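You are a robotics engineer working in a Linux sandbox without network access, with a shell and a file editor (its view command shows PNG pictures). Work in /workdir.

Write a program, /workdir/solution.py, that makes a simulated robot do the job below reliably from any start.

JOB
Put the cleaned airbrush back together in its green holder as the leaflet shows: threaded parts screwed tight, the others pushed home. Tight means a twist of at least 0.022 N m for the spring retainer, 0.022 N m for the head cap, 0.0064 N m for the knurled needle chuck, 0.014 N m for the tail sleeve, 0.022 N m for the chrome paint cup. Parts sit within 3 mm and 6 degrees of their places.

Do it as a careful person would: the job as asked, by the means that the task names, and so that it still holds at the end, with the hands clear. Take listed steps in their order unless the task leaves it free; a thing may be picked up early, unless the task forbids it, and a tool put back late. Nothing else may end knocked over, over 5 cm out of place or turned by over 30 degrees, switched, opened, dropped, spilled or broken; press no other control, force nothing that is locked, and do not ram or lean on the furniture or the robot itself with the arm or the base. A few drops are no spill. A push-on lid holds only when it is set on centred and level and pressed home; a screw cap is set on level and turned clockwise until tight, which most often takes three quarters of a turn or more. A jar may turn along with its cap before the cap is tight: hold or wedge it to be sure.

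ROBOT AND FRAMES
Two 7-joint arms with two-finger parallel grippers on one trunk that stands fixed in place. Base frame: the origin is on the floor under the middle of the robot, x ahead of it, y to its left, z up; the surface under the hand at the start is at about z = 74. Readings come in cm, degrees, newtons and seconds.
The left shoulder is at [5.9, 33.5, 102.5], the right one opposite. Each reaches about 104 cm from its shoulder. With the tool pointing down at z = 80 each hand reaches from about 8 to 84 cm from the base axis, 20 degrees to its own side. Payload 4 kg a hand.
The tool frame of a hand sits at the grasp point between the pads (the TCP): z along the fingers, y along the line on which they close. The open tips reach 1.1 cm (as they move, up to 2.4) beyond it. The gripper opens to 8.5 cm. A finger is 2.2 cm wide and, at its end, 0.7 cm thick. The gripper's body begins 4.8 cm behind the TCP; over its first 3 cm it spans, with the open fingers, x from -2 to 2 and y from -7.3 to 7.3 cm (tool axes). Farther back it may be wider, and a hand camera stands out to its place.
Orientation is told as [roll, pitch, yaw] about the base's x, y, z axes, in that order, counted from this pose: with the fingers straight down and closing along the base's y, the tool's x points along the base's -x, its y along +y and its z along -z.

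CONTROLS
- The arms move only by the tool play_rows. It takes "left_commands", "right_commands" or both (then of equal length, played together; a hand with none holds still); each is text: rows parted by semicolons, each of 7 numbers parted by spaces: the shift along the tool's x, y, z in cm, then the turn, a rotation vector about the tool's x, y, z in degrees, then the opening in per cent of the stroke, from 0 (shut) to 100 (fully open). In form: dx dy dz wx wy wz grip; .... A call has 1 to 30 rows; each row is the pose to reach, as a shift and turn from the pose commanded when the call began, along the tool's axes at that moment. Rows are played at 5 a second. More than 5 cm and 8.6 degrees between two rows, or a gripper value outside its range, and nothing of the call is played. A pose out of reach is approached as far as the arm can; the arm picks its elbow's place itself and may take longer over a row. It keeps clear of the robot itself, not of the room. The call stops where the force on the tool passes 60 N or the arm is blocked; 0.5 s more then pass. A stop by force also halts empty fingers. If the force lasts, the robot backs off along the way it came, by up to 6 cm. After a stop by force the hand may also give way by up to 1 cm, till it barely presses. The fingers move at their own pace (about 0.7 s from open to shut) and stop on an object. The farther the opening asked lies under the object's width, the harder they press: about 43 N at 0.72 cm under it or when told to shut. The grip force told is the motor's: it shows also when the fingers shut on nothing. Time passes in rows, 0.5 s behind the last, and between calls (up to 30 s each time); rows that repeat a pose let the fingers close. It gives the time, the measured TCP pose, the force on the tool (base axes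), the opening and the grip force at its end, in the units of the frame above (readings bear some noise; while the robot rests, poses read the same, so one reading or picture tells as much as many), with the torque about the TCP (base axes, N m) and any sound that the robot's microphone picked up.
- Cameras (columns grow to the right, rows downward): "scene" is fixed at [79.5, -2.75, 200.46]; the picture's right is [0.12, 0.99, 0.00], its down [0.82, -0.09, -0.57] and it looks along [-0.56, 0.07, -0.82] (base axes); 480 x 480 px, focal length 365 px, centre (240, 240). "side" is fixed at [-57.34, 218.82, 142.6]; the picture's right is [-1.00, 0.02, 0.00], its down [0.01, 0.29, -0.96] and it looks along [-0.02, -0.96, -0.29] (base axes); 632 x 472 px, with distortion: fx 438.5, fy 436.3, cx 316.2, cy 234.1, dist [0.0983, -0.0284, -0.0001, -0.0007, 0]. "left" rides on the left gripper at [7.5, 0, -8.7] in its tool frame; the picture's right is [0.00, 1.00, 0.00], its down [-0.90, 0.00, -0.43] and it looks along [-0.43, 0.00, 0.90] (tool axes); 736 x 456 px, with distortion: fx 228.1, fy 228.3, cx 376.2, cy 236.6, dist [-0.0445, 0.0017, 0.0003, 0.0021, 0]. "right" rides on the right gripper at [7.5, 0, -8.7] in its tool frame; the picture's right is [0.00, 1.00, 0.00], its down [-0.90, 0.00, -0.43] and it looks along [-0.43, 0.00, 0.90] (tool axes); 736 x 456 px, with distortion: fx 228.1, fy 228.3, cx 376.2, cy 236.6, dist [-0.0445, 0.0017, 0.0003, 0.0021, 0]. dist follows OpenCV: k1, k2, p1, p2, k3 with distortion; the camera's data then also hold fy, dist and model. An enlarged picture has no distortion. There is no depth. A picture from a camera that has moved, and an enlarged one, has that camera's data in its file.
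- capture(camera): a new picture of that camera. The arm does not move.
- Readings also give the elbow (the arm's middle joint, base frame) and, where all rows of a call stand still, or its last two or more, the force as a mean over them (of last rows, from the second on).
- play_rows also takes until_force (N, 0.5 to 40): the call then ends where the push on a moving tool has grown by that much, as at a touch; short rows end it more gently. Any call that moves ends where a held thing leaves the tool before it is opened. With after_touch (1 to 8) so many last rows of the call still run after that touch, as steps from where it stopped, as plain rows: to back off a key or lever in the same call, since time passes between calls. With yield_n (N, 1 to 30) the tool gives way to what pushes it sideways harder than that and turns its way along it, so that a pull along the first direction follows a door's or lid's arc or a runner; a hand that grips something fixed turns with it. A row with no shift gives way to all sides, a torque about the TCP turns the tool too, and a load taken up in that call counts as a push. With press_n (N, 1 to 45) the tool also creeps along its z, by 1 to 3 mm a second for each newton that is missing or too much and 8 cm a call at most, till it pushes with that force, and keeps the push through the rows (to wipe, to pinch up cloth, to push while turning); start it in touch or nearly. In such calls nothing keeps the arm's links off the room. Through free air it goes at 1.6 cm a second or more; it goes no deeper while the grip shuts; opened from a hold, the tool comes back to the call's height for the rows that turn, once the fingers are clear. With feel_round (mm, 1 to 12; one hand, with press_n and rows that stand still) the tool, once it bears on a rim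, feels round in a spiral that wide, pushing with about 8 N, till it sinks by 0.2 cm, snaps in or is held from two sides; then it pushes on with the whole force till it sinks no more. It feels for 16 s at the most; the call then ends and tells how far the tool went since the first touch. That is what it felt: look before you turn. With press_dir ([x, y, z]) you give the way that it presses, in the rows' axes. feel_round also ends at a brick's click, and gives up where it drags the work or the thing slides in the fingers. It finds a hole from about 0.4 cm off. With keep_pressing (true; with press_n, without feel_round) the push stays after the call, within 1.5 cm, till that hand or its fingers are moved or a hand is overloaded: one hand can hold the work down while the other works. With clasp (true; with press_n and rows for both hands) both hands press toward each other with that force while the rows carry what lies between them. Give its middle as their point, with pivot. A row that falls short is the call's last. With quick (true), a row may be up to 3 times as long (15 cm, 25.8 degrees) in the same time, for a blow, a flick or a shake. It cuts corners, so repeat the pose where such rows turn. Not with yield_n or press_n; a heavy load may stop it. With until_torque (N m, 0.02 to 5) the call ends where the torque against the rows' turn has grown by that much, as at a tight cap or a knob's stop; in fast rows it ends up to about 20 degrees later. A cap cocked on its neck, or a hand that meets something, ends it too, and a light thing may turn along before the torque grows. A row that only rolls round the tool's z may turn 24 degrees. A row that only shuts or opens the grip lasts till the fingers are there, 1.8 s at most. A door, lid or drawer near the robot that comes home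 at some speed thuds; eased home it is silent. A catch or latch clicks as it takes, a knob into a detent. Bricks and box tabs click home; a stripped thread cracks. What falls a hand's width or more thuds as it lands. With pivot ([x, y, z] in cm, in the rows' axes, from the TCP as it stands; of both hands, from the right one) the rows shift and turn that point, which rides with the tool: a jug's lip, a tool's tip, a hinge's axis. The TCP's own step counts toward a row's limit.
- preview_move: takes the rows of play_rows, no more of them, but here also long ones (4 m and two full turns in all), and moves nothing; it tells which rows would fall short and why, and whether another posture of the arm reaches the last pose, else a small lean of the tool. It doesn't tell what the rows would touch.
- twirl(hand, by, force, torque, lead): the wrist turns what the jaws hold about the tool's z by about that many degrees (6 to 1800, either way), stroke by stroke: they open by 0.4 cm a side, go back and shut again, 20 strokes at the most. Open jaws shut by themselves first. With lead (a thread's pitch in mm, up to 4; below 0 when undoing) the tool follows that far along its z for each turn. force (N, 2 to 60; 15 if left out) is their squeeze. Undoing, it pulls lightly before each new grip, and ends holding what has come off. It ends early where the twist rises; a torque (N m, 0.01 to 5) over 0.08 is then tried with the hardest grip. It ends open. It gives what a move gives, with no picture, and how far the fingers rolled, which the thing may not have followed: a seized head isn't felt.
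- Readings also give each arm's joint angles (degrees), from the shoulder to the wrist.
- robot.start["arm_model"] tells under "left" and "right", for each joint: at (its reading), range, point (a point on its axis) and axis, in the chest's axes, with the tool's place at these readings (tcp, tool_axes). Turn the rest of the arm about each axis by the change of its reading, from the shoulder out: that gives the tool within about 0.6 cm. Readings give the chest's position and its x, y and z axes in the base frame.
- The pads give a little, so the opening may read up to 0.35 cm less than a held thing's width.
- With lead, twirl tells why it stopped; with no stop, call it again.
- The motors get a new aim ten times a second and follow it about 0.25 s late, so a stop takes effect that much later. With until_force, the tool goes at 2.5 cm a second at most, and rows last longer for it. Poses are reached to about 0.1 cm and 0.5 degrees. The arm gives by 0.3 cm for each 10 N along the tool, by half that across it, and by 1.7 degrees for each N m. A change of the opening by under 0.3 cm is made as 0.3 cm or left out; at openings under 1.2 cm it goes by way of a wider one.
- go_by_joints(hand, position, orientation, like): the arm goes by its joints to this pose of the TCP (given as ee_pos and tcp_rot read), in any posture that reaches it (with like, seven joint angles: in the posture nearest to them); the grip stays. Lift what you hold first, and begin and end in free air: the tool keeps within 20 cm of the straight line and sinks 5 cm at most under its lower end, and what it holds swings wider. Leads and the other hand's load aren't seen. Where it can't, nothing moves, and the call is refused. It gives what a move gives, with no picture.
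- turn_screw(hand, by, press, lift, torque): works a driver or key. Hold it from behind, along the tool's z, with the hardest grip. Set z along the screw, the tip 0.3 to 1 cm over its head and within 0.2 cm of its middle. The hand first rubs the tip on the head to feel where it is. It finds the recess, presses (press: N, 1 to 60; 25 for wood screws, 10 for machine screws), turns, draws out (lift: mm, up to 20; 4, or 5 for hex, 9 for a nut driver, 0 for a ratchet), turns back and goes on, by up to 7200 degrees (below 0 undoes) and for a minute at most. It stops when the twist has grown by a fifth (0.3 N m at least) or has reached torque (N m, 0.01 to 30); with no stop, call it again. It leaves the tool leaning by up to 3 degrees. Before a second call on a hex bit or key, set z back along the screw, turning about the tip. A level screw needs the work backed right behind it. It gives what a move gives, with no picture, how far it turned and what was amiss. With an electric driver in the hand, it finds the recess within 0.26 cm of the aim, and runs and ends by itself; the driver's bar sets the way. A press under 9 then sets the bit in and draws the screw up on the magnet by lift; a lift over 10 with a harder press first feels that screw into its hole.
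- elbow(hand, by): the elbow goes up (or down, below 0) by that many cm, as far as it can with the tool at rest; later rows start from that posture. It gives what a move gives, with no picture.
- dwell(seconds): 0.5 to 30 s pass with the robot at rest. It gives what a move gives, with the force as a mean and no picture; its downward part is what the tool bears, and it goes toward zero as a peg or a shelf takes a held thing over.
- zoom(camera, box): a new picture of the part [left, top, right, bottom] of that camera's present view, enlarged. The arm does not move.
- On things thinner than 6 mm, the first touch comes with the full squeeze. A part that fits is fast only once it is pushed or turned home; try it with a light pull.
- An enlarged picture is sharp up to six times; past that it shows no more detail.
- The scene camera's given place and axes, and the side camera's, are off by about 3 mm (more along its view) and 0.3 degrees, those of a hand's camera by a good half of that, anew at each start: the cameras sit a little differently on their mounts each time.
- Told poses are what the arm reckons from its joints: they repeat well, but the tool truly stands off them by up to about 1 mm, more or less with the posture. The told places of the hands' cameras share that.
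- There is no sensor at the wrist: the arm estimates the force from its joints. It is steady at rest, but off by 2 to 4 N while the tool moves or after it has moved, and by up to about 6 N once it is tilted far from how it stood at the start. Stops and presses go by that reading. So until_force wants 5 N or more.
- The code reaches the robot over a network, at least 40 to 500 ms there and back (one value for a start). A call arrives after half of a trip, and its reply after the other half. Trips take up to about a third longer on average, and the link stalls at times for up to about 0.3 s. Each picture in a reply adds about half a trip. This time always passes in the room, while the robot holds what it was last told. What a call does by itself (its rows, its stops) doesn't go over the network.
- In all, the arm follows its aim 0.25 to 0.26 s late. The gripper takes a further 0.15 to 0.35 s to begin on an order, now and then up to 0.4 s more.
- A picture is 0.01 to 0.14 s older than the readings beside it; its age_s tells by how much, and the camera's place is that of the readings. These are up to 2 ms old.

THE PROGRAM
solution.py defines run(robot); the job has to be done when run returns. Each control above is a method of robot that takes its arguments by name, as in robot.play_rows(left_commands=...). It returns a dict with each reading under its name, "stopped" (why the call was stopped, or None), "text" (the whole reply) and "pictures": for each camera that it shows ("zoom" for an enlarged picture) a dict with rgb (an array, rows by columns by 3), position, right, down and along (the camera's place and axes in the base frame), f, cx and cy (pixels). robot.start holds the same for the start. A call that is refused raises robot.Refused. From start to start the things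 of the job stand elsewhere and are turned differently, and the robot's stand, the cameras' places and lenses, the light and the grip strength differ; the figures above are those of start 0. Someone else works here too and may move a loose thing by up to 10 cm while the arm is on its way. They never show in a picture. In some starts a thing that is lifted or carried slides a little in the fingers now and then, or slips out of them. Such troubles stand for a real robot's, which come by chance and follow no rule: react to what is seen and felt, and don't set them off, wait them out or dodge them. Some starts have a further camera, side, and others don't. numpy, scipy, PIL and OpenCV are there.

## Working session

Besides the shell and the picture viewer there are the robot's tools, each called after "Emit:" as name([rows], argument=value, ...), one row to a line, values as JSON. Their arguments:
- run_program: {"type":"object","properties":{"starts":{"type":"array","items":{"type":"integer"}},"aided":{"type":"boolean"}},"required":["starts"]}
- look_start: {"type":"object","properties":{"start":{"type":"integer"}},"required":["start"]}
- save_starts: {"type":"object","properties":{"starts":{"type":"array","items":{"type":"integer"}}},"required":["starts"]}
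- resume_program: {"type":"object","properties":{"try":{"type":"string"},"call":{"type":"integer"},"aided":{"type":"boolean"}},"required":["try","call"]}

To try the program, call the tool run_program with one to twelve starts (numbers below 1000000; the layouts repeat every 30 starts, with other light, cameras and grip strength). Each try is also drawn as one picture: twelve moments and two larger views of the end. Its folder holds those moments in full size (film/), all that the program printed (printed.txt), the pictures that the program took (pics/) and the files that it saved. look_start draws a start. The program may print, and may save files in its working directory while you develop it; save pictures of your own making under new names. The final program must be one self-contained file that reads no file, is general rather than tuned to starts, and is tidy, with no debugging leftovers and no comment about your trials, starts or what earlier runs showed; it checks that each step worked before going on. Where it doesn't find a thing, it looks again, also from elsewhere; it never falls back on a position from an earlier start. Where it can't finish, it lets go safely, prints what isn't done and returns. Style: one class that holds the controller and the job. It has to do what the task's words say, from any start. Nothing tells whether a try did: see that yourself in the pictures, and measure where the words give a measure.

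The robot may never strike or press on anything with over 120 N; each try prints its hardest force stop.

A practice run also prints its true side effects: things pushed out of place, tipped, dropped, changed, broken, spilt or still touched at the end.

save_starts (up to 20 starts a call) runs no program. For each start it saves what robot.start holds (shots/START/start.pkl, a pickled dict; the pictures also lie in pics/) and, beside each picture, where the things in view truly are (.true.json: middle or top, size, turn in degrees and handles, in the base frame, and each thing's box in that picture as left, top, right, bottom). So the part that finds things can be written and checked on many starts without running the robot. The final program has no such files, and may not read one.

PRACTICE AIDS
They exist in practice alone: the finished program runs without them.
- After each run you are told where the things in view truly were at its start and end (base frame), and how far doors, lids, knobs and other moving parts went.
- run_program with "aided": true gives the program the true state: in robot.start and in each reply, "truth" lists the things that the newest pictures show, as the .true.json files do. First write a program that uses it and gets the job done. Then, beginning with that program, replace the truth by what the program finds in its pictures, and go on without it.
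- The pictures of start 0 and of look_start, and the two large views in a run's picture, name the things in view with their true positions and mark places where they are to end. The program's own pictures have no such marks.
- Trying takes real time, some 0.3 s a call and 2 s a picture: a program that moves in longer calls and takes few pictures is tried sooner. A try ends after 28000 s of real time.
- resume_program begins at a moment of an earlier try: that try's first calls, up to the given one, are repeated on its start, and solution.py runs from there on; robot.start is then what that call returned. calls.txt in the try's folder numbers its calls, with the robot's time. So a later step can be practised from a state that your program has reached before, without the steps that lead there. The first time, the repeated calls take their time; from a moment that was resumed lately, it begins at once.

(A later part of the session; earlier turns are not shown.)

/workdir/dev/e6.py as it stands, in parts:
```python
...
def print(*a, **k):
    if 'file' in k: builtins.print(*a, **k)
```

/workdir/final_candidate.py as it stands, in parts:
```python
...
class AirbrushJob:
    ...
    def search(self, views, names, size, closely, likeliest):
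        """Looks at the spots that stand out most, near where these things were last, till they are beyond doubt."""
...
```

```bash
cd /workdir; ls -la --time-style=full-iso runs/064_start29/film.png; for s in 21 25 26 27; do echo "=== $s"; f=runs/064_start$s/log.txt; a=$(grep -n "fit_part nozzle" $f | head -1 | cut -d: -f1); b=$(grep -n "TROUBLE the nozzle isn't" $f | head -1 | cut -d: -f1); [ $s = 26 ] && a=$((b-45)); sed -n "${a},$((b+2))p" $f | grep -v "== state" | cut -c1-210; done
```

```text
-rw-r--r-- 1 agent agent 1248200 1970-01-01 00:00:00.000000000 +0000 runs/064_start29/film.png
=== 21
#382 fit_part nozzle
  #382 take nozzle
    #382 pick_up nozzle
      #388 grasp left nozzle
        #399 locate nozzle
          #399 fit74 locate s0.78 by [ 0.03 -0.05  0.08] [0. 0. 0.] 0.3s
          #399 -> [45.47 14.97 77.33] t0.0 h0.0 
        #403 locate nozzle
          #403 fit75 locate s0.87 by [-0.02  0.02  0.  ] [0. 0. 0.] 0.1s
          #403 -> [45.44 14.99 77.33] t0.0 h0.0 
        #404 squeeze left nozzle 0.74 False
          #405 -> l [45.42, 15.02, 79.31] F [ 1.   0.1 -1.2] w 0.67 43 [0.0, 0.0, -1.2] [ 56.  46.  50. 109. 133. -48.  20.]
  #408 steady_barrel right
    #416 locate holder
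      #416 fit76 locate s0.54 by [ 0.04  0.06 -0.02] [-0.  -0.   0.2] 3.8s
      #416 -> [39.65 12.74 78.6 ] t0.0 h85.2 
    #420 locate holder
      #420 fit77 locate s0.46 by [-0.02 -0.12  0.  ] [0. 0. 0.] 0.6s
      #420 -> [39.63 12.62 78.6 ] t0.0 h85.2 
    #421 squeeze right barrel 1.3
      #422 -> r [39.69, 13.12, 83.96] F [ 0.7 -1.1  0.3] w 1.28 43 [0.2, -0.2, -95.0] [  75.   51.   40.   77.  146.  -65. -125.]
  #422 line_up left nozzle
    #426 sight left nozzle
      #432 fit78 sight s0.55 by [-0.14  0.04 -0.12] [0. 0. 0.] 1.8s
      #433 fit79 agreeing s0.45 by [ 0.12 -0.05  0.01] [0. 0. 0.] 0.4s
    #433 measure_held left
      #433 fit80 measure_held s0.86 by [-0.01 -0.01 -0.04] [-0.   0.1  0. ] 0.5s
      #433 fit81 measure_held s0.86 by [-0.01 -0.01 -0.04] [-0.   0.1  0. ] 0.8s
      #433 fit82 measure_held s0.86 by [-0. -0. -0.] [0. 0. 0.] 0.3s
      #433 -> in hand [-0.03 -0.01  2.84] [ 0.  0. -1.] [40.3  20.16 82.12] t90.0 h85.1 
  #433 enter left nozzle
    #440 creep left nozzle 0.3 5
      #444 -> push 5.9 short 0.61 [40.13 20.1  82.01] dF [1.4 5.8 1.3] w 0.67
    #444 measure_short left nozzle
      #445 fit83 measure_short s0.55 by [-0.02 -0.2   0.  ] [-0.  -0.  -0.1] 0.2s
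      #445 -> short 0.61 [39.97 18.17 81.99] t90.0 h85.0  barrel [39.48 12.64 81.99] 
    #448 creep left nozzle 0.3 5
      #451 -> push 6.2 short 0.72 [40.13 20.21 82.06] dF [-0.2  6.2  1.1] w 0.67
    #451 measure_short left nozzle
      #452 fit84 measure_short s0.62 by [-0.02 -0.18  0.  ] [-0.  -0.1 -0.4] 0.2s
      #452 -> short 0.75 [39.99 18.3  81.99] t90.0 h85.0  barrel [39.49 12.63 81.99] 
    #455 creep left nozzle 0.3 5
      #458 -> push 6.2 short 0.74 [40.15 20.22 82.02] dF [0.7 6.2 0.6] w 0.67
    #458 measure_short left nozzle
      #459 fit85 measure_short s0.54 by [ 0.   -0.19 -0.  ] [0.1 0.3 1.4] 0.2s
      #459 -> short 0.75 [39.98 18.31 81.99] t90.0 h85.0  barrel [39.48 12.63 81.99] 
    #467 creep left nozzle 0.3 5
      #472 -> push 5.2 short 0.63 [40.12 20.03 81.99] dF [0.9 5.2 1.4] w 0.67
    #472 measure_short left nozzle
      #473 fit86 measure_short s0.57 by [ 0.12 -0.6  -0.  ] [0.2 1.4 6. ] 0.2s
      #473 -> short 0.24 [39.87 17.72 81.99] t90.0 h85.0  barrel [39.41 12.55 81.99] 
  #473 push_home left nozzle 18
    #473 creep left nozzle -0.28 9
      #475 -> push 9.5 short 0.60 [40.15 19.93 81.96] dF [0.5 9.5 0.7] w 0.67
    #476 creep left nozzle -0.33999999999999997 12
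      #479 -> push 13.2 short 0.46 [40.19 19.69 81.93] dF [ 3.1 13.  -0. ] w 0.67
    #480 creep left nozzle -0.4 15
      #482 -> push 16.3 short 0.26 [40.19 19.42 81.86] dF [ 3.8 16.  -1. ] w 0.67
    #483 creep left nozzle -0.45999999999999996 18
      #485 -> push 18.3 short 0.13 [40.25 19.22 81.86] dF [ 3.8 18.  -1.6] w 0.67
  #489 measure_short left nozzle
    #490 fit87 measure_short s0.20 by [-0.04  0.05  0.  ] [0.2 1.2 4.6] 0.1s
    #490 TROUBLE the nozzle isn't on the barrel ['measure_short']
    #490  l [40.25, 21.79, 82.02] F [-0.2  7.6  0.8] w 1.79 0 [-89.9, 45.1, -5.0] [-42.  78. -20. 102. 135. -76.  31.]
    #490  r [39.7, 12.86, 84.01] F [-1.6 -6.5  2.2] w 1.28 43 [0.1, -0.6, -95.0] [  74.   51.   41.   76.  147.  -65. -125.]
=== 25
#439 fit_part nozzle
  #439 take nozzle
    #439 pick_up nozzle
      #445 grasp left nozzle
        #456 locate nozzle
          #456 fit83 locate s0.81 by [-0.01  0.01  0.01] [0. 0. 0.] 0.3s
          #456 -> [36.02 15.03 77.26] t0.0 h0.0 
        #460 locate nozzle
          #460 fit84 locate s0.89 by [ 0.01  0.01 -0.  ] [0. 0. 0.] 0.1s
          #460 -> [36.02 15.04 77.26] t0.0 h0.0 
        #466 squeeze left nozzle 0.74 False
          #467 -> l [36.02, 15.05, 79.28] F [-1.6 -1.7  1.3] w 0.68 47 [-0.2, -0.2, -0.1] [ 62.  37.  44. 125. 134. -36.  16.]
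  #470 steady_barrel right
    #478 locate holder
      #478 fit85 locate s0.57 by [ 0.03  0.04 -0.01] [ 0.  -0.   0.1] 4.5s
      #478 -> [30.39 12.51 78.5 ] t0.0 h86.1 
    #482 locate holder
      #482 fit86 locate s0.49 by [ 0.02 -0.    0.  ] [0. 0. 0.] 0.8s
      #482 -> [30.41 12.51 78.5 ] t0.0 h86.1 
    #483 squeeze right barrel 1.3
      #484 -> r [30.42, 13.01, 83.89] F [ 1.3  1.8 -0.2] w 1.27 47 [0.0, -0.1, -93.7] [  86.   46.   42.   89.  146.  -59. -128.]
  #484 line_up left nozzle
    #488 sight left nozzle
      #494 fit87 sight s0.58 by [ 0.02 -0.04  0.03] [0. 0. 0.] 1.8s
      #495 fit88 agreeing s0.46 by [ 0.03  0.05 -0.02] [0. 0. 0.] 0.5s
    #495 measure_held left
      #495 fit89 measure_held s0.78 by [ 0.02 -0.02 -0.03] [-0.   0.8 -0. ] 0.5s
      #495 fit90 measure_held s0.78 by [ 0.02 -0.02 -0.03] [0. 1. 0.] 0.6s
      #495 fit91 measure_held s0.77 by [-0.01 -0.   -0.  ] [0. 0. 0.] 0.3s
      #495 -> in hand [ 0.02 -0.02  2.89] [ 0.  0. -1.] [30.9  19.99 81.96] t89.7 h86.7 
  #495 enter left nozzle
    #497 creep left nozzle 0.3 5
      #500 -> push 5.0 short 0.65 [30.92 19.95 81.99] dF [-0.9  5.1  1.5] w 0.68
    #500 measure_short left nozzle
      #501 fit92 measure_short s0.53 by [-0.03 -0.22  0.  ] [-0. -0. -0.] 0.2s
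      #501 -> short 0.63 [30.82 17.95 82.03] t90.0 h86.3  barrel [30.46 12.38 82.03] 
    #509 creep left nozzle 0.3 5
      #513 -> push 6.4 short 0.71 [30.99 20.03 81.99] dF [-1.9  6.6  0.8] w 0.68
    #513 measure_short left nozzle
      #514 fit93 measure_short s0.53 by [ 0.01 -0.2  -0.  ] [-0.  -0.2 -0.8] 0.1s
      #514 -> short 0.71 [30.84 18.05 82.02] t90.0 h86.3  barrel [30.47 12.4  82.02] 
    #517 creep left nozzle 0.3 5
      #520 -> push 6.0 short 0.72 [30.93 20.02 81.98] dF [1.7 5.9 1.4] w 0.68
    #520 measure_short left nozzle
      #521 fit94 measure_short s0.50 by [-0.01 -0.2  -0.  ] [0.1 0.8 3.8] 0.1s
      #521 -> short 0.71 [30.84 18.03 82.01] t90.0 h86.3  barrel [30.47 12.38 82.01] 
    #525 creep left nozzle 0.3 5
      #528 -> push 5.9 short 0.71 [30.94 20.02 81.98] dF [-1.   5.9  0.6] w 0.68
    #528 measure_short left nozzle
      #529 fit95 measure_short s0.45 by [ 0.25 -0.57 -0.  ] [0.1 0.9 4.1] 0.1s
      #529 -> short 0.36 [30.77 17.68 82.02] t90.0 h86.3  barrel [30.42 12.39 82.02] 
  #529 push_home left nozzle 18
    #529 creep left nozzle -0.28 9
      #530 -> push 9.0 short 0.70 [30.92 19.99 81.97] dF [1.2 9.  2.1] w 0.68
    #531 creep left nozzle -0.33999999999999997 12
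      #534 -> push 14.0 short 0.58 [31.01 19.76 81.93] dF [ 1.3 13.9  3.6] w 0.68
    #535 creep left nozzle -0.4 15
      #538 -> push 15.6 short 0.26 [31.03 19.32 81.84] dF [ 3.2 15.4 -1.9] w 0.68
    #539 creep left nozzle -0.45999999999999996 18
      #541 -> push 19.4 short 0.21 [31.   19.21 81.86] dF [ 3.3 19.2  0.6] w 0.68
  #545 >> left hand out of reach, approached as far as the arm can: row 1
  #546 measure_short left nozzle
    #547 fit96 measure_short s0.18 by [-0.01 -0.01 -0.  ] [0.2 1.5 5.5] 0.2s
    #547 TROUBLE the nozzle isn't on the barrel ['measure_short']
    #547  l [30.98, 21.72, 82.03] F [-0.9 -1.3 -0.4] w 1.8 0 [-89.7, 45.2, -3.3] [-42.  77.  -7. 118. 132. -75.  50.]
    #547  r [30.39, 12.8, 83.87] F [-2.2 -1.5  2.4] w 1.27 47 [-0.2, -0.7, -94.0] [  86.   46.   43.   88.  146.  -60. -129.]
=== 26
          #516 fit87 locate s0.70 by [-0.01 -0.    0.01] [0. 0. 0.] 0.2s
          #516 -> [45.02  3.95 89.87] t89.9 h92.2 
        #517 squeeze left nozzle 0.74 False
          #518 -> l [44.95, 6.01, 89.89] F [1.6 1.5 1.4] w 0.67 44 [-153.8, 90.0, -61.5] [-19.  66. -17. 116.  99. -75.  -2.]
  #526 steady_barrel right
    #534 locate holder
      #534 fit88 locate s0.58 by [0.08 0.14 0.07] [ 0.  -0.   0.1] 4.2s
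      #534 -> [28.1  11.82 78.59] t0.0 h87.1 
    #538 locate holder
      #538 fit89 locate s0.48 by [ 0.01 -0.08 -0.  ] [0. 0. 0.] 0.7s
      #538 -> [28.1  11.74 78.59] t0.0 h87.1 
    #539 squeeze right barrel 1.3
      #540 -> r [28.13, 12.24, 83.95] F [ 0.5 -0.1 -0.7] w 1.28 44 [0.0, 0.1, -93.2] [  89.   44.   42.   93.  146.  -56. -129.]
  #540 line_up left nozzle
    #545 sight left nozzle
      #551 fit90 sight s0.58 by [ 0.02  0.03 -0.06] [0. 0. 0.] 1.7s
      #552 fit91 agreeing s0.51 by [-0.11 -0.03  0.01] [0. 0. 0.] 0.5s
    #552 measure_held left
      #552 fit92 measure_held s0.86 by [ 0.05 -0.   -0.07] [-0.   0.3  0. ] 0.5s
      #552 fit93 measure_held s0.86 by [ 0.05 -0.   -0.07] [-0.   0.3  0. ] 0.9s
      #552 fit94 measure_held s0.86 by [-0. -0. -0.] [0. 0. 0.] 0.3s
      #552 -> in hand [ 0.02 -0.    2.89] [ 0.  0. -1.] [28.54 19.32 82.13] t90.1 h86.7 
  #552 enter left nozzle
    #559 creep left nozzle 0.3 5
      #563 -> push 6.5 short 0.71 [28.53 19.25 81.99] dF [ 1.3  6.4 -2.1] w 0.67
    #563 measure_short left nozzle
      #564 fit95 measure_short s0.54 by [ 0.04 -0.16 -0.  ] [0.  0.  0.2] 0.2s
      #564 -> short 0.76 [28.42 17.31 82.06] t90.0 h86.8  barrel [28.1  11.61 82.06] 
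    #572 creep left nozzle 0.3 5
      #575 -> push 5.6 short 0.75 [28.54 19.28 81.99] dF [1.3 5.6 1.6] w 0.67
    #575 measure_short left nozzle
      #576 fit96 measure_short s0.54 by [-0.03 -0.22 -0.  ] [-0.  -0.4 -2. ] 0.1s
      #576 -> short 0.72 [28.4  17.27 82.05] t90.0 h86.8  barrel [28.08 11.61 82.05] 
    #584 creep left nozzle 0.3 5
      #587 -> push 6.2 short 0.83 [28.62 19.33 82.03] dF [-0.   6.2 -2.8] w 0.61
    #587 measure_short left nozzle
      #588 fit97 measure_short s0.85 by [-0.05  0.13 -0.  ] [0.  0.1 0.7] 0.1s
      #588 -> short 1.16 [28.44 17.67 82.04] t90.0 h86.8  barrel [28.1  11.58 82.04] 
    #591 creep left nozzle 0.3 5
      #594 -> push 5.4 short 0.89 [28.63 19.45 82.03] dF [-0.4  5.4  1.7] w 0.45
    #594 measure_short left nozzle
      #595 fit98 measure_short s0.20 by [ 0.2  -0.51  0.  ] [-0.  -0.2 -1. ] 0.2s
      #595 TROUBLE the nozzle isn't on the barrel ['measure_short']
      #595  l [28.63, 19.45, 82.03] F [-1.   6.2  3. ] w 0.45 40 [-90.1, 45.1, -3.2] [-49.  80. -16. 123. 136. -63.  49.]
      #595  r [28.14, 12.11, 83.96] F [ 0.4 -1.8 -0.3] w 1.28 44 [-0.1, -0.2, -93.1] [  89.   44.   42.   93.  147.  -57. -129.]
=== 27
#421 fit_part nozzle
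  #421 take nozzle
    #421 pick_up nozzle
      #427 grasp left nozzle
        #438 locate nozzle
          #438 fit81 locate s0.77 by [ 0.09 -0.08  0.03] [0. 0. 0.] 0.4s
          #438 -> [44.31  5.48 77.28] t0.0 h0.0 
        #442 locate nozzle
          #442 fit82 locate s0.87 by [ 0.02 -0.02  0.  ] [0. 0. 0.] 0.1s
          #442 -> [44.33  5.46 77.28] t0.0 h0.0 
        #443 squeeze left nozzle 0.74 False
          #444 -> l [44.29, 5.48, 79.27] F [-0.7  0.1  2.1] w 0.67 47 [-0.1, -0.1, -2.3] [ 65.  48.  47. 102. 136. -51.   5.]
  #447 steady_barrel right
    #455 locate holder
      #455 fit83 locate s0.59 by [-0.12  0.07  0.09] [-0.  -0.  -0.1] 4.8s
      #455 -> [38.26  3.48 78.65] t0.0 h83.9 
    #459 locate holder
      #459 fit84 locate s0.53 by [ 0.04 -0.03  0.  ] [0. 0. 0.] 0.8s
      #459 -> [38.29  3.45 78.65] t0.0 h83.9 
    #460 squeeze right barrel 1.3
      #461 -> r [38.33, 3.96, 84.03] F [ 0.2  2.  -0.7] w 1.28 47 [0.0, -0.1, -95.9] [  73.   42.   39.   95.  149.  -54. -118.]
  #461 line_up left nozzle
    #465 sight left nozzle
      #471 fit85 sight s0.55 by [ 0.11  0.   -0.11] [0. 0. 0.] 1.8s
      #472 fit86 agreeing s0.45 by [-0.11 -0.04  0.02] [0. 0. 0.] 0.5s
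    #472 measure_held left
      #472 fit87 measure_held s0.77 by [ 0.03 -0.05 -0.07] [0.  0.4 0. ] 0.5s
      #472 fit88 measure_held s0.77 by [ 0.03 -0.05 -0.07] [0.  0.4 0. ] 0.9s
      #472 fit89 measure_held s0.77 by [-0.01 -0.   -0.  ] [0. 0. 0.] 0.3s
      #472 -> in hand [-0.01 -0.05  2.82] [ 0.  0. -1.] [39.11 11.   82.19] t89.9 h84.0 
  #472 enter left nozzle
    #479 creep left nozzle 0.3 5
      #483 -> push 5.6 short 0.57 [39.12 10.79 82.07] dF [0.2 5.6 0.1] w 0.67
    #483 measure_short left nozzle
      #484 fit90 measure_short s0.58 by [-0.02 -0.16 -0.  ] [-0.  -0.  -0.1] 0.1s
      #484 -> short 0.61 [38.94  8.92 82.05] t90.0 h84.1  barrel [38.37  3.39 82.05] 
    #491 creep left nozzle 0.3 5
      #494 -> push 5.4 short 0.73 [39.13 10.94 82.04] dF [-0.   5.5  0.5] w 0.67
    #494 measure_short left nozzle
      #495 fit91 measure_short s0.67 by [-0.03 -0.18  0.  ] [0.  0.  0.2] 0.1s
      #495 -> short 0.74 [38.98  9.04 82.05] t90.0 h84.1  barrel [38.4   3.38 82.05] 
    #503 creep left nozzle 0.3 5
      #506 -> push 5.8 short 0.70 [39.16 10.91 82.11] dF [1.4 5.7 0.7] w 0.67
    #506 measure_short left nozzle
      #507 fit92 measure_short s0.72 by [-0.34 -0.13 -0.  ] [ -0.4  -2.8 -13.1] 0.1s
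      #507 -> short 0.74 [38.96  9.04 82.04] t90.0 h84.1  barrel [38.38  3.38 82.04] 
    #515 creep left nozzle 0.3 5
      #518 -> push 5.8 short 0.68 [39.06 10.88 82.08] dF [-1.9  6.   2.4] w 0.67
    #518 measure_short left nozzle
      #519 fit93 measure_short s0.49 by [ 0.15 -0.55 -0.  ] [0.1 0.5 2.1] 0.1s
      #519 -> short 0.35 [38.95  8.63 82.04] t90.0 h84.1  barrel [38.41  3.36 82.04] 
  #519 push_home left nozzle 18
    #519 creep left nozzle -0.28 9
      #521 -> push 10.8 short 0.67 [39.08 10.85 82.08] dF [-2.9 11.1  3.4] w 0.67
    #522 creep left nozzle -0.33999999999999997 12
      #524 -> push 13.5 short 0.66 [39.09 10.77 82.13] dF [-1.4 13.7  3.4] w 0.67
    #525 creep left nozzle -0.4 15
      #527 -> push 16.3 short 0.59 [39.14 10.63 82.12] dF [ 0.4 16.4  2.4] w 0.67
    #528 creep left nozzle -0.45999999999999996 18
      #529 -> push 18.5 short 0.53 [39.18 10.49 82.03] dF [-0.7 18.7  1.2] w 0.67
  #533 measure_short left nozzle
    #534 fit94 measure_short s0.14 by [-0.06 -0.18 -0.  ] [-0.2 -1.5 -6.1] 0.2s
    #534 TROUBLE the nozzle isn't on the barrel ['measure_short']
    #534  l [39.32, 13.06, 82.04] F [-0.4 -3.2  0.7] w 1.79 0 [-90.1, 45.1, -6.1] [-28.  77. -15. 109. 120. -75.  42.]
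    #534  r [38.34, 3.77, 84.02] F [ 1.9 -4.3  1.4] w 1.28 46 [0.0, -0.6, -96.0] [  73.   42.   39.   95.  149.  -55. -118.]
```

```bash
cd /workdir; cat src/60_parts.py
```

```text
    # ------------------------------------------------------------ fitting a part

    def agreeing(self, view, model, hiding=()):
        """The view, shifted so that it shows a model just where that is taken to be."""
        middle = view["near"][0] if "near" in view else np.mean([piece["at"] for piece in model], axis=0)
        seen = dict(view, hiding=view["hiding"] + list(hiding))
        at, _, score = self.fit([seen], placed(model, -middle), middle, UPRIGHT, across(middle - view["place"], 0.55))
        if score < 0.25:
            raise Trouble("a camera doesn't show the airbrush clearly")
        return dict(view, place=view["place"] + middle - at)

    def measure_held(self, hand, views, shifts, turns):
        """Renews how a thing sits in the fingers."""
        name, pose, width = self.holding[hand]
        local = []
        for view in views:
            back = undone(view["tools"][hand])
            place, axes = joined(back, (view["place"], view["axes"]))
            local.append({key: value for key, value in view.items() if key != "near"}
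                         | dict(place=place, axes=axes, hiding=placed(view["hiding"], *back)))
        fits = []
        for share in (0.25, 1, 2.5):
            if share <= 1 or score < CLEAR[name] + 0.1:
                fits.append(self.fit(local, MODELS[name], *pose, min(share, 1.4) * np.array(shifts), share * np.array(turns)))
            at, axes, score = max(fits, key=lambda found: found[2] - 0.12 * np.linalg.norm(found[0] - pose[0]))
        if name in PARTS and np.radians(angle_between(axes[:, 2], -Z)) * length_of(name) < 0.08:
            at, axes, _ = self.fit(local, MODELS[name], at, frame(-Z, X), np.eye(3) * 0.15)
        if score < 0.7 * CLEAR[name]:
            raise Trouble(f"the {name} doesn't show in the fingers")
        self.holding[hand] = name, (at, axes), width

    def seat_pose(self, name, short=0.0):
        return joined(self.barrel, self.seat(name, short))

    def working_axes(self, hand, name):
        out = self.seat_pose(name)[1][:, 2]
        return frame(-out, Z if out[2] < 0.5 else turn(Z, 15 * SIDE[hand]) @ self.barrel[1][:, 1] * SIDE[hand])

    def tool_for(self, hand, name, short, roll=0.0):
        """The pose of the tool that holds a part in line with its seat, that far short of it, and the wrist off the table."""
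        at, axes = self.holding[hand][1]
        lead = np.maximum(-axes[:, 2], [-0.05 if SEATS[name][1][1] else -1, -1, -1])
        tool = self.working_axes(hand, name) @ turn(Z, roll) @ frame(lead, X).T
        return self.seat_pose(name, short)[0] - tool @ at, tool

    def held_short(self, hand, name):
        at, axes = self.seat_pose(name)
        return (self.held_pose(hand)[0] - at) @ axes[:, 2]

    def approach_seat(self, hand, place, axes):
        level = axes[2, 2] > -0.5
        self.reach(hand, self.drawn_back(hand, place + (2 * Z - 2 * axes[:, 2]) * level, axes), axes, 45)
        self.move(hand, place, step=1.2)

    def view_of_seat(self, hand, point):
        """An enlarged picture of a point on the airbrush, which the holder may hide in part."""
        picture = self.look(hand, point, 4.5 if hand == self.steadying else 6)
        return self.among([picture], point, placed(HOLDER, *self.loose["holder"]))[0]

    def sight(self, hand, name, poses, point):
        """Looks at a part at a point by its seat, from these poses of its hand and with the other hand's camera.

        The first camera renews the barrel's place, and the other one is brought to agree. Gives the views of both.
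        """
        other, own, watched, parts = OTHER[hand], [], [], []
        mouth = self.seat(name, SEATS[name][2])[0]
        mark = self.barrel[0] + self.barrel[1] @ np.maximum(mouth, TUBE_END)
        for pose in poses:
            self.move(hand, *pose, rest=2)
            parts.append(placed(PARTS[name], *self.held_pose(hand), False) if self.held(hand) else [])
            own.append(self.view_of_seat(hand, (point + mark) / 2))
            watched.append(self.view_of_seat(other, point))
        at, axes, score = self.fit([dict(seen, near=(mark, 3.6), hiding=seen["hiding"] + part) for seen, part in zip(own, parts)],
                                   self.airbrush(), *self.barrel, np.eye(3) * 0.5)
        if score < 0.25:
            raise Trouble(f"the seat of the {name} doesn't show")
        self.barrel, rest = (at, axes), placed(self.airbrush(without=name), at, axes)
        part = parts[-1] or placed(PARTS[name], *self.seat_pose(name, self.short[name]), False)
        seen = dict(self.view_of_seat(other, mark - 0.8 * self.seat_pose(name)[1][:, 2]), near=(mark, 3.6))
        self.watch_error = self.agreeing(seen, rest, part)["place"] - seen["place"]
        return self.among(own, mark, rest), self.among([dict(seen, place=seen["place"] + self.watch_error) for seen in watched], mark, rest)

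    @staticmethod
    def sight_rolls(hand, name):
        """How a hand rolls to see a seat from two sides; a level one keeps its knuckles off the stands."""
        return (-38, 38) if SEATS[name][1][2] else (45 * SIDE[hand], -25 * SIDE[hand])

    def line_up(self, hand, name):
        """Holds a part before its seat and measures both. A part that hangs too far askew is laid down."""
        short = SEATS[name][2] + (1.3 if name == "needle" else 2.0)
        self.approach_seat(hand, *self.tool_for(hand, name, short))
        poses = [self.tool_for(hand, name, short, roll) for roll in self.sight_rolls(hand, name)]
        own, watched = self.sight(hand, name, poses, self.seat_pose(name, short + (2.0 if name == "needle" else -0.3))[0])
        self.measure_held(hand, own[:1] + watched, [0.7 * X, 0.15 * Y, 0.8 * Z], [min(14, 60 / length_of(name)) * Y])
        lined = joined(self.tool_for(hand, name, short), self.holding[hand][1])
        if angle_between(lined[1][:, 2], self.seat_pose(name)[1][:, 2]) > 7:
            self.back_off(hand, keep=False)
            raise Trouble(f"the {name} hung askew in the fingers")

    def creep(self, hand, name, goal, limit, free):
        """Moves a part in, step by step, till it is only that short or pushes that hard. Gives its push."""
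        out = self.seat_pose(name)[1][:, 2]
        push = (self.force(hand) - free) @ out
        sliding = True
        while push < limit and (ahead := self.held_short(hand, name) - goal) > 0.04:
            if sliding and push < 2 and 0.5 < ahead < SEATS[name][2] - goal - 0.3:
                sliding = not self.shift(hand, -out * (ahead - 0.15), step=0.08, until_force=5)
            self.shift(hand, -out * min(0.25 if sliding else 0.15, ahead + 0.03, 0.06 + (limit - push) * 0.035), step=0.1, rest=2)
            push = (self.force(hand) - free) @ out
            if "leant on" in self.now["text"]:
                raise Trouble(f"the {hand} arm touches something")
        return push

    def nearest_in_this_grip(self, hand, name):
        """How short of its seat a part stands when the finger tips reach the barrel."""
        return GRIPS[name][0] - 0.12 - (self.holding[hand][1][0][2] - tip_reach(self.width(hand)))

    def wring(self, hand):
        place, axes = self.aim[hand]
        self.play(hand, [(place, axes @ turn(Z, roll)) for roll in (8, 8, 0, -8, -8, 0) * 3 + (0, 0)])

    def slide_in(self, hand, name, goal, free, feel):
        """Moves a part in with a light push. Tells whether it gets as far as the goal.

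        Where the part drags, it is wrung; where it bears on the rim, it may feel round once for the hole.
        """
        shorts = []
        while self.creep(hand, name, goal, 7.5 if shorts else 5, free) >= 5 and self.held_short(hand, name) > goal + 0.15:
            shorts.append(self.held_short(hand, name))
            if shorts[-1] > SEATS[name][2] - 0.25:
                if len(shorts) > 1 or not feel:
                    return False
                self.move(hand, rest=3, press_n=8, feel_round=2)
                if self.held_short(hand, name) < min(shorts[-1] - 0.2, goal + 0.3):
                    break
            elif len(shorts) > 3 and shorts[-3] - shorts[-1] < 0.06:
                return False
            else:
                self.wring(hand)
        return True

    def come_near(self, hand, name, gap, roll=0.0):
        """Brings a part to that gap before the mouth of its seat. Gives the force that the hand reads there, in free air."""
        self.settle(hand, *self.tool_for(hand, name, SEATS[name][2] + gap + 0.25, roll), within=0.035, step=0.5)
        self.shift(hand, -0.25 * self.seat_pose(name)[1][:, 2], step=0.1, rest=3)
        return self.force(hand)

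    def enter(self, hand, name):
        """Brings a part into its seat. Gives the force read in free air."""
        if name == "nozzle":
            return self.turn_in(hand, name)
        free = self.come_near(hand, name, 0.3)
        self.work_in(hand, name, free)
        return free

    def turn_in(self, hand, name):
        """Offers a part that fits its bore only at some turns at one roll after another, and looks whether it is in."""
        for feel in (False, True):
            for roll in (0, 22, -22, 45):
                free = self.come_near(hand, name, 0.45, roll * SIDE[hand])
                self.creep(hand, name, 0.3, 5, free)
                if feel and self.held_short(hand, name) > SEATS[name][2]:
                    self.move(hand, rest=3, press_n=8, feel_round=2)
                self.short[name] = self.held_short(hand, name)
                self.measure_short(hand, name)
                if self.short[name] < SEATS[name][2] + 0.05:
                    return free
                del self.short[name]
                self.shift(hand, 0.6 * self.seat_pose(name)[1][:, 2], step=0.2)
        raise Trouble(f"the {name} doesn't go in")

    def work_in(self, hand, name, free):
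        """Slides a part in most of the way; where it catches on a rim, tries a little to each side."""
        goal = max(0.3, self.nearest_in_this_grip(hand, name) + 0.2)
        out, line = self.seat_pose(name)[1][:, 2], self.aim[hand][0]
        sides = across(out)
        tries = [(radius * np.array([np.cos(t), np.sin(t)])) @ sides for radius, count in ((0.09, 6), (0.18, 10))
                 for t in np.arange(count) * 2 * np.pi / count]
        for count, offset in enumerate(tries):
            if self.slide_in(hand, name, goal, free, feel=name != "needle" and count % 7 == 0):
                self.short[name] = self.held_short(hand, name)
                return
            inside_by = SEATS[name][2] - self.held_short(hand, name)
            place = self.aim[hand][0] + (0.65 + inside_by * (0 < inside_by < 1)) * out
            self.move(hand, place, step=0.2)
            self.move(hand, line + out * ((place - line) @ out) + offset, rest=2)
        self.move(hand, *self.tool_for(hand, name, SEATS[name][2] + 1.5), step=0.3)
        self.short.pop(name, None)
        raise Trouble(f"the {name} doesn't go in")

    def push_home(self, hand, name, free, hardest):
        """Pushes a part till it snaps in, wringing it a little as the push grows. The barrel yields to the push."""
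        nearest = self.nearest_in_this_grip(hand, name)
        if nearest > 0.25:
            self.creep(hand, name, nearest + 0.2, 12, free)
        elif name == "spring":
            self.creep(hand, name, 0.0, 4, free)
        else:
            for limit in range(9, hardest + 1, 3):
                push = self.creep(hand, name, -0.1 - 0.02 * limit, limit, free)
                if not self.snapped:
                    self.wring(hand)
                if self.snapped:
                    break
            self.shift(hand, -self.aim[hand][1][:, 2] * 0.03 * push, rest=1)

    def screw_tight(self, hand, name, free):
        """Turns a part in strokes of the fingers till its twist has twice risen to what it needs."""
        self.creep(hand, name, 0.0, 4, free)
        axes, stops = self.working_axes(hand, name), 0
        self.holding[hand] = None
        self.move(hand, self.pose(hand)[0], opening=self.width(hand) + 0.8)
        for _ in range(28):
            self.move(hand, axes=axes @ turn(Z, -40))
            text = self.call("twirl", hand=hand, by=80, force=12, torque=TWISTS[name], lead=0.7)["text"]
            self.aim[hand], self.opening[hand] = self.pose(hand), self.width(hand)
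            stops = stops + 1 if "twist at the wrist rose" in text else 0
            if stops == 2 or "hold nothing" in text:
                break
        self.move(hand, axes=axes)
        return stops == 2

    def behind(self, hand, name, roll=0.0):
        """The pose of the tool with its tips a little behind a part that is on the barrel."""
        return self.seat_pose(name, self.short[name] + length_of(name) + 3.6)[0], self.working_axes(hand, name) @ turn(Z, roll)

    def plainest_point(self, name):
        """The point of a part on the barrel that is best looked at."""
        return self.seat_pose(name, self.short[name] + max(length_of(name) - 1.5, min(length_of(name), 1.0)))[0]

    def measure_short(self, hand, name):
        """Measures in the other hand's camera how far a part stands short of its seat; it counts as lost if it isn't there."""
        self.short[name] = max(self.short[name], 0.2)
        point, (at, axes) = self.plainest_point(name), self.seat_pose(name, self.short[name] + 0.2)
        view = self.view_of_seat(OTHER[hand], point)
        views = self.among([dict(view, place=view["place"] + self.watch_error, near=(point, 3.0))], at,
                           placed(self.airbrush(without=name), *self.barrel))
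        aside = unit(np.cross(axes[:, 2], point - view["place"])) * (0.2 if self.steadying else 0.5)
        skew = unit(point - view["place"]) * min(6, 12 / length_of(name))
        found, _, score = self.fit(views, PARTS[name], at, axes, [0.55 * axes[:, 2], aside], [skew])
        if score < 0.27:
            del self.short[name]
            raise Trouble(f"the {name} isn't on the barrel")
        self.short[name] = max(-0.1, (found - self.seat_pose(name)[0]) @ axes[:, 2])

    def grip_again(self, hand, name):
        """Takes a part that is on the barrel by the grip in which it goes all the way home."""
        at, axes = self.seat_pose(name, self.short[name])
        height = LAST_GRIPS.get(name, GRIPS[name][0])
        width = girth(name, height + 0.15, 20)
        place, tool = at + axes[:, 2] * (height + tip_reach(width)), self.working_axes(hand, name)
        self.set_opening(hand, self.opening_for(width))
        self.settle(hand, place, tool, step=0.5)
        free = self.force(hand)
        try:
            self.squeeze(hand, name, width)
        except Missed:
            del self.short[name]
            raise
        self.holding[hand] = name, within(self.pose(hand), (at, axes)), self.width(hand)
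        return free

    def fit_part(self, name):
        out = SEATS[name][1]
        hands = HANDS if out[2] else ["left" if out[1] > 0 else "right"]
        hand = hands[-1] if name in self.short else self.take(name, hands)
        self.rise(hand)
        if np.linalg.norm((self.aim[hand][0] - self.barrel_seat()[0])[:2]) < 22 and self.steadying != OTHER[hand]:
            self.step_aside(hand, 34 if hand == "left" else 10)
        if out[2]:
            self.watch(OTHER[hand], name)
        else:
            self.steady_barrel(OTHER[hand])
        if name in self.short:
            self.approach_seat(hand, *self.behind(hand, name))
            self.sight(hand, name, [self.behind(hand, name, roll) for roll in self.sight_rolls(hand, name)], self.plainest_point(name))
            if self.short[name] < 1.5:
                self.measure_short(hand, name)
        else:
            self.line_up(hand, name)
            self.snapped = False
            free = self.enter(hand, name)
        for hardest in (18, 24, 30, 36, 45):
            if not self.held(hand):
                free = self.grip_again(hand, name)
                if self.short[name] > 1.0:
                    self.work_in(hand, name, free)
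            if name in TWISTS:
                tight = self.screw_tight(hand, name, free)
            else:
                self.push_home(hand, name, free, hardest)
            self.short[name] = max(0.0, self.held_short(hand, name)) if self.held(hand) else 0.0
            self.let_go(hand, (self.aim[hand][0] - self.behind(hand, name)[0]) @ self.aim[hand][1][:, 2])
            if self.short[name] < 1.5:
                self.measure_short(hand, name)
            fast = tight if name in TWISTS else self.snapped or name == "spring" or (hardest >= 30 and self.short[name] < 0.15)
            if fast and self.short[name] < (0.75 if name == "spring" else 0.45):
                self.short[name] = 0.0
                self.move(hand, self.aim[hand][0] - 3 * self.aim[hand][1][:, 2], self.working_axes(hand, name), step=1.5)
                return
        raise Trouble(f"the {name} doesn't go home")
```

```bash
cd /workdir; cat > dev/noz.py <<'E'
import glob,re,sys
for f in sorted(glob.glob('runs/05[5-9]_*/log.txt')+glob.glob('runs/06[0-9]_*/log.txt')):
    if len(sys.argv)>1 and not re.search(sys.argv[1],f): continue
    L=open(f).read().split('\n'); i=0
    while i<len(L):
        if re.search(r'#\d+ enter left nozzle',L[i]):
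            j=i+1; out=[]
            sq=[l for l in L[max(0,i-60):i] if 'squeeze left nozzle' in l]
            rot=''
            if sq:
                k=max(k for k in range(i) if 'squeeze left nozzle' in L[k]); rot=re.search(r'w [\d.]+ \d+ (\[.*?\])',L[k+1]); rot=rot.group(1) if rot else ''
            ag=[re.search(r'by (\[.*?\])',l).group(1) for l in L[i-10:i] if ' agreeing ' in l]
            inh=[re.search(r'in hand (\[.*?\])',l).group(1) for l in L[i-3:i] if 'in hand' in l]
            while j<len(L) and 'push_home left' not in L[j] and 'TROUBLE' not in L[j]:
                m=re.search(r'-> push (\S+) short (\S+)',L[j])
                if m: out.append('k'+m.group(2))
                m=re.search(r'-> short (\S+)',L[j])
                if m: out[-1]+='/v'+m.group(1)
                j+=1
            res=''
            for l in L[j:j+40]:
                if 'TROUBLE' in l: res='FAIL'; break
                if 'fit_part cap' in l or '== state end' in l: res='ok'; break
            print(f[5:-8],rot,ag,inh,' '.join(out),res)
        i+=1
E
python3 dev/noz.py; grep -n "nozzle" src/0*.py | cut -c1-260
```

```text
055_start10 [168.3, 89.5, -104.0] ['[ 0.03  0.   -0.  ]'] ['[ 0.   -0.    2.86]'] k0.60 k0.41 k0.19 FAIL
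055_start4  ['[ 0.14 -0.18  0.05]'] ['[ 0.23 -0.01  2.15]'] k0.81 FAIL
056_start0 [0.0, -0.1, -60.2] ['[-0.01 -0.    0.  ]'] ['[ 0.01 -0.03  2.8 ]'] k0.66 k0.64 k0.60 k0.50 k0.42 k-0.50 FAIL
056_start1 [-0.1, -0.1, -15.1] ['[ 0.05 -0.07  0.02]'] ['[0.05 0.07 2.76]'] k0.03 k-0.02 k-0.08 k-0.37 
056_start10 [0.0, -0.1, -59.9] ['[ 0.03  0.02 -0.01]'] ['[0.01 0.04 2.83]'] k0.46 k0.36 k-0.53 FAIL
056_start13 [-0.1, 0.0, -15.0] ['[-0.01 -0.12  0.04]'] ['[-0.06  0.01  2.9 ]'] k0.60 k0.46 k0.42 k0.34 k0.22 k-0.53 FAIL
056_start18 [0.1, 0.1, -60.0] ['[-0.05  0.   -0.  ]'] ['[-0.03  0.    2.86]'] k0.44 k0.43 k0.25 k0.04 FAIL
056_start3 [-0.1, -0.2, -15.0] ['[ 0.01 -0.05  0.02]'] ['[0.01 0.04 2.88]'] k-0.08 k-0.10 k-0.16 k-0.38 
056_start7 [0.0, 0.0, -60.1] ['[ 0.28  0.07 -0.03]'] ['[-0.    0.05  2.78]'] k0.55 k0.49 k0.44 k0.24 FAIL
057_start0 [0.0, -0.2, -15.1] ['[ 0.03 -0.   -0.  ]'] ['[-0.    0.03  2.83]'] k0.65 ok
057_start11 [-0.2, -0.3, 0.4] ['[-0.08 -0.01  0.01]'] ['[0.   0.06 2.87]'] k0.53 k0.43 ok
057_start14 [-0.2, 0.0, 0.1] ['[ 0.14 -0.05  0.01]'] ['[0.04 0.06 2.83]'] k0.61 k0.47 k0.57 k0.60 k0.57 k0.55 k0.56 k0.55 k0.54 FAIL
057_start15 [0.1, -0.1, 149.9] ['[-0.06  0.    0.  ]'] ['[-0.06  0.03  2.83]'] k0.74 k0.63 k0.66 k0.64 k0.66 k0.69 k0.68 k0.67 k0.70 k0.62 k0.65 k0.62 k0.66 k0.63 k0.67 k0.65 k0.68 k0.63 k0.64 FAIL
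057_start15  ['[-0.07 -0.02  0.01]'] ['[0.02 0.01 2.81]'] k0.70 k0.66 k0.66 k0.67 k0.68 k0.67 k0.68 k0.67 k0.68 k0.68 k0.66 k0.63 k0.65 k0.66 k0.67 k0.67 k0.71 k0.68 k0.64 FAIL
057_start15 [0.2, 0.0, 0.2] ['[-0.06 -0.    0.  ]'] ['[-0.04  0.03  2.85]'] k0.73 k0.65 k0.68 k0.68 k0.69 k0.60 k0.60 k0.61 k0.59 k0.56 k0.54 k0.58 k0.57 k0.57 k0.58 k0.60 k0.59 k0.54 k0.53 FAIL
057_start17 [0.0, 0.0, 45.0] ['[-0.1  -0.18  0.06]'] ['[-0.02 -0.01  2.86]'] k0.77 k0.64 k0.65 k0.60 k0.60 k0.62 k0.65 k0.63 k0.64 k0.58 k0.57 k0.62 k0.57 k0.60 k0.62 k0.62 k0.62 k0.60 k0.63 FAIL
057_start17  ['[-0.08 -0.17  0.06]'] ['[-0.05  0.    2.79]'] k0.71 FAIL
057_start19 [-0.1, 0.0, 0.0] ['[-0.06 -0.22  0.07]'] ['[0.02 0.01 2.83]'] k0.56 k0.38 ok
057_start2 [-0.1, -0.1, 30.0] ['[-0.08  0.02 -0.  ]'] ['[0.05 0.   2.86]'] k0.71 k0.68 k0.67 k0.66 k0.69 k0.70 k0.72 k0.71 k0.69 k0.67 k0.65 k0.67 k0.67 k0.69 k0.67 k0.67 k0.65 k0.64 k0.66 FAIL
057_start2  ['[-0.08  0.02 -0.  ]'] ['[-0.06  0.01  2.79]'] k0.69 k0.69 k0.67 k0.68 k0.69 k0.69 k0.65 k0.68 k0.67 k0.65 k0.69 k0.49 k0.50 k0.56 k0.54 k0.56 k0.57 k0.50 k0.50 FAIL
057_start2  ['[-0.05 -0.    0.  ]'] ['[0.09 0.02 2.79]'] k0.73 k0.72 k0.72 k0.73 k0.73 k0.52 k0.55 k0.56 k0.65 k0.66 k0.64 k0.66 k0.51 k0.50 k0.57 k0.53 k0.63 k0.63 k0.65 FAIL
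057_start3 [0.0, 0.1, 150.0] ['[-0.02 -0.11  0.04]'] ['[-0.05 -0.    2.91]'] k0.65 k0.58 k0.60 k0.59 k0.57 k0.57 k0.60 k0.61 k0.58 k0.52 k0.51 k0.51 k0.51 k0.52 k0.51 k0.51 k0.50 k0.46 k0.48 FAIL
057_start3  ['[-0.02 -0.1   0.03]'] ['[0.13 0.   2.87]'] k0.71 k0.64 k0.65 k0.64 k0.62 k0.65 k0.66 k0.64 k0.64 k0.58 k0.61 k0.59 k0.60 k0.63 k0.64 k0.61 k0.62 k0.56 k0.56 FAIL
057_start3 [177.0, 88.4, -96.7] ['[-0.02 -0.11  0.04]'] ['[0.   0.01 2.85]'] k0.70 k0.62 k0.62 k0.62 k0.68 k0.63 k0.63 k0.63 k0.64 k0.53 k0.59 k0.58 k0.56 k0.58 k0.59 k0.60 k0.59 k0.50 k0.50 FAIL
057_start6 [-0.1, -0.1, 0.0] ['[-0.13 -0.13  0.04]'] ['[-0.04 -0.01  2.92]'] k0.50 k0.32 FAIL
057_start8 [-0.1, 0.0, 0.0] ['[-0.13 -0.14  0.05]'] ['[-0.11  0.03  2.87]'] k0.50 k0.31 ok
057_start9 [-0.1, 0.0, 45.0] ['[-0.07 -0.12  0.04]'] ['[-0.02  0.    2.88]'] k0.67 k0.61 k0.63 k0.64 k0.62 k0.60 k0.62 k0.63 k0.61 k0.58 k0.59 k0.58 k0.55 k0.56 k0.41 FAIL
058_start0 [0.1, 0.1, 120.0] ['[-0.02  0.03 -0.01]'] ['[0.08 0.01 2.82]']  FAIL
058_start0  ['[-0.02  0.05 -0.02]'] ['[ 0.1  -0.03  2.73]']  
058_start10  [] []  FAIL
058_start14  [] []  FAIL
058_start14  ['[ 0.09 -0.02  0.  ]'] ['[0.13 0.01 2.76]']  FAIL
058_start15 [0.0, 0.0, 120.0] ['[-0.09 -0.09  0.03]'] ['[ 0.01 -0.01  2.79]']  FAIL
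058_start15  ['[-0.08 -0.08  0.02]'] ['[0.08 0.01 2.78]']  FAIL
058_start17  [] []  ok
058_start2  ['[-0.11  0.06 -0.02]'] ['[0.06 0.02 2.86]']  FAIL
058_start3 [-0.1, 0.1, 120.0] ['[-0.05 -0.14  0.05]'] ['[-0.01  0.02  2.88]']  
058_start4 [0.0, 0.0, -0.1] ['[ 0.13  0.   -0.01]'] ['[ 0.05 -0.01  2.77]']  ok
058_start6 [0.0, 0.2, -14.8] ['[-0.11 -0.06  0.02]'] ['[-0.13 -0.02  2.89]']  ok
058_start7  [] []  FAIL
058_start8 [0.0, 0.1, 14.8] ['[-0.1  -0.14  0.05]'] ['[0.03 0.04 2.85]']  ok
058_start9 [0.1, 0.1, -59.9] ['[-0.15 -0.13  0.04]'] ['[-0.01 -0.05  2.93]']  FAIL
058_start9  ['[-0.13 -0.15  0.05]'] ['[ 0.1  -0.05  2.88]']  ok
059_start14 [0.3, -0.3, -178.4] ['[ 0.1  -0.02  0.  ]'] ['[ 0.   -0.    2.97]'] k0.64/v0.64 k0.76/v0.76 k0.75/v0.76 k0.73/v0.98 k0.55/v0.51 FAIL
059_start7 [0.0, -0.1, 90.2] ['[ 0.41  0.06 -0.03]'] ['[0.07 0.11 2.8 ]'] k0.54/v0.56 ok
059_start8 [-176.9, 89.1, -90.1] ['[-0.1  -0.11  0.04]'] ['[0.02 0.04 2.87]'] k0.69/v0.76 k0.67/v0.72 k0.67/v0.70 k0.45/v0.04 ok
060_start8 [-0.9, 86.2, 89.9] ['[-0.09 -0.08  0.03]'] ['[0.01 0.08 3.21]'] k0.61/v0.54 ok
064_start20 [-0.1, 0.0, -1.8] ['[ 0.    0.07 -0.02]'] ['[ 0.03 -0.01  2.84]'] k0.54/v0.53 ok
064_start21 [0.0, 0.0, -1.2] ['[ 0.12 -0.05  0.01]'] ['[-0.03 -0.01  2.84]'] k0.61/v0.61 k0.72/v0.75 k0.74/v0.75 k0.63/v0.24 FAIL
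064_start22 [0.1, -0.1, 0.2] ['[-0.02  0.1  -0.03]'] ['[ 0.02 -0.04  2.93]'] k0.60/v0.59 ok
064_start23 [-0.1, 0.1, -0.3] ['[-0.09 -0.06  0.02]'] ['[-0.06 -0.05  2.89]'] k0.59/v0.59 ok
064_start24 [0.0, 0.0, -0.1] ['[ 0.11  0.02 -0.01]'] ['[0.04 0.02 2.82]'] k0.55/v0.47 ok
064_start25 [-0.2, -0.2, -0.1] ['[ 0.03  0.05 -0.02]'] ['[ 0.02 -0.02  2.89]'] k0.65/v0.63 k0.71/v0.71 k0.72/v0.71 k0.71/v0.36 FAIL
064_start26 [-153.8, 90.0, -61.5] ['[-0.11 -0.03  0.01]'] ['[ 0.02 -0.    2.89]'] k0.71/v0.76 k0.75/v0.72 k0.83/v1.16 k0.89 FAIL
064_start26 [-0.2, -0.1, 1.1] ['[-0.1  -0.08  0.03]'] ['[ 0.1  -0.02  2.65]'] k0.62/v0.71 k0.61/v0.42 ok
064_start27 [-0.1, -0.1, -2.3] ['[-0.11 -0.04  0.02]'] ['[-0.01 -0.05  2.82]'] k0.57/v0.61 k0.73/v0.74 k0.70/v0.74 k0.68/v0.35 FAIL
064_start27 [6.1, 89.7, 96.8] ['[-0.08 -0.07  0.03]'] ['[-0.04 -0.04  2.81]'] k0.65/v0.60 k0.73/v0.71 k0.75/v0.72 k0.72/v0.37 FAIL
064_start28 [0.2, 0.1, 1.0] ['[-0.04  0.06 -0.02]'] ['[-0.07 -0.01  2.89]'] k0.53/v0.49 ok
064_start29 [0.2, 0.0, -1.5] ['[ 0.02  0.04 -0.02]'] ['[ 0.02 -0.02  2.87]'] k0.51/v0.51 ok
064_start33 [-0.1, -0.1, 0.1] ['[-0.04  0.02 -0.01]'] ['[-0.02 -0.03  2.85]'] k0.50/v0.53 ok
064_start42 [0.0, -0.1, -0.1] ['[-0.01  0.05 -0.02]'] ['[ 0.   -0.02  2.82]'] k0.62/v0.57 ok
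src/07_things.py:10:    "nozzle": [(0, 0), (0, 0.17), (0.08, 0.225), (0.55, 0.225), (0.55, 0.37), (0.85, 0.37), (0.85, 0.3), (1.8, 0.085), (1.8, 0)],
src/07_things.py:30:    "nozzle": ((-6.0, 11.5, 1.45), 0.41, 0.25, 2.0),
src/07_things.py:40:    "nozzle": (4.05 * Y, Y, 0.55),
src/07_things.py:59:    "nozzle": (0.45, 0.35), "cap": (0.48, 0.4), "needle": (10.9, 5.0), "chuck": (0.25, 0.3),
src/07_things.py:64:# A second grip on a part that is on the barrel keeps behind the nozzle's collar and behind the retainer.
src/07_things.py:65:LAST_GRIPS = {"nozzle": 0.92, "tube": 3.75}
src/07_things.py:73:    "nozzle": (0, 76, 104), "cap": (0, 96, 180), "needle": (83, 90, 97), "chuck": (0, 90, 180), "tail": (0, 75, 93, 110),
src/07_things.py:126:                (["trigger", "spring", "retainer", "nozzle", "cap", "chuck"], 1.2, True)]
```

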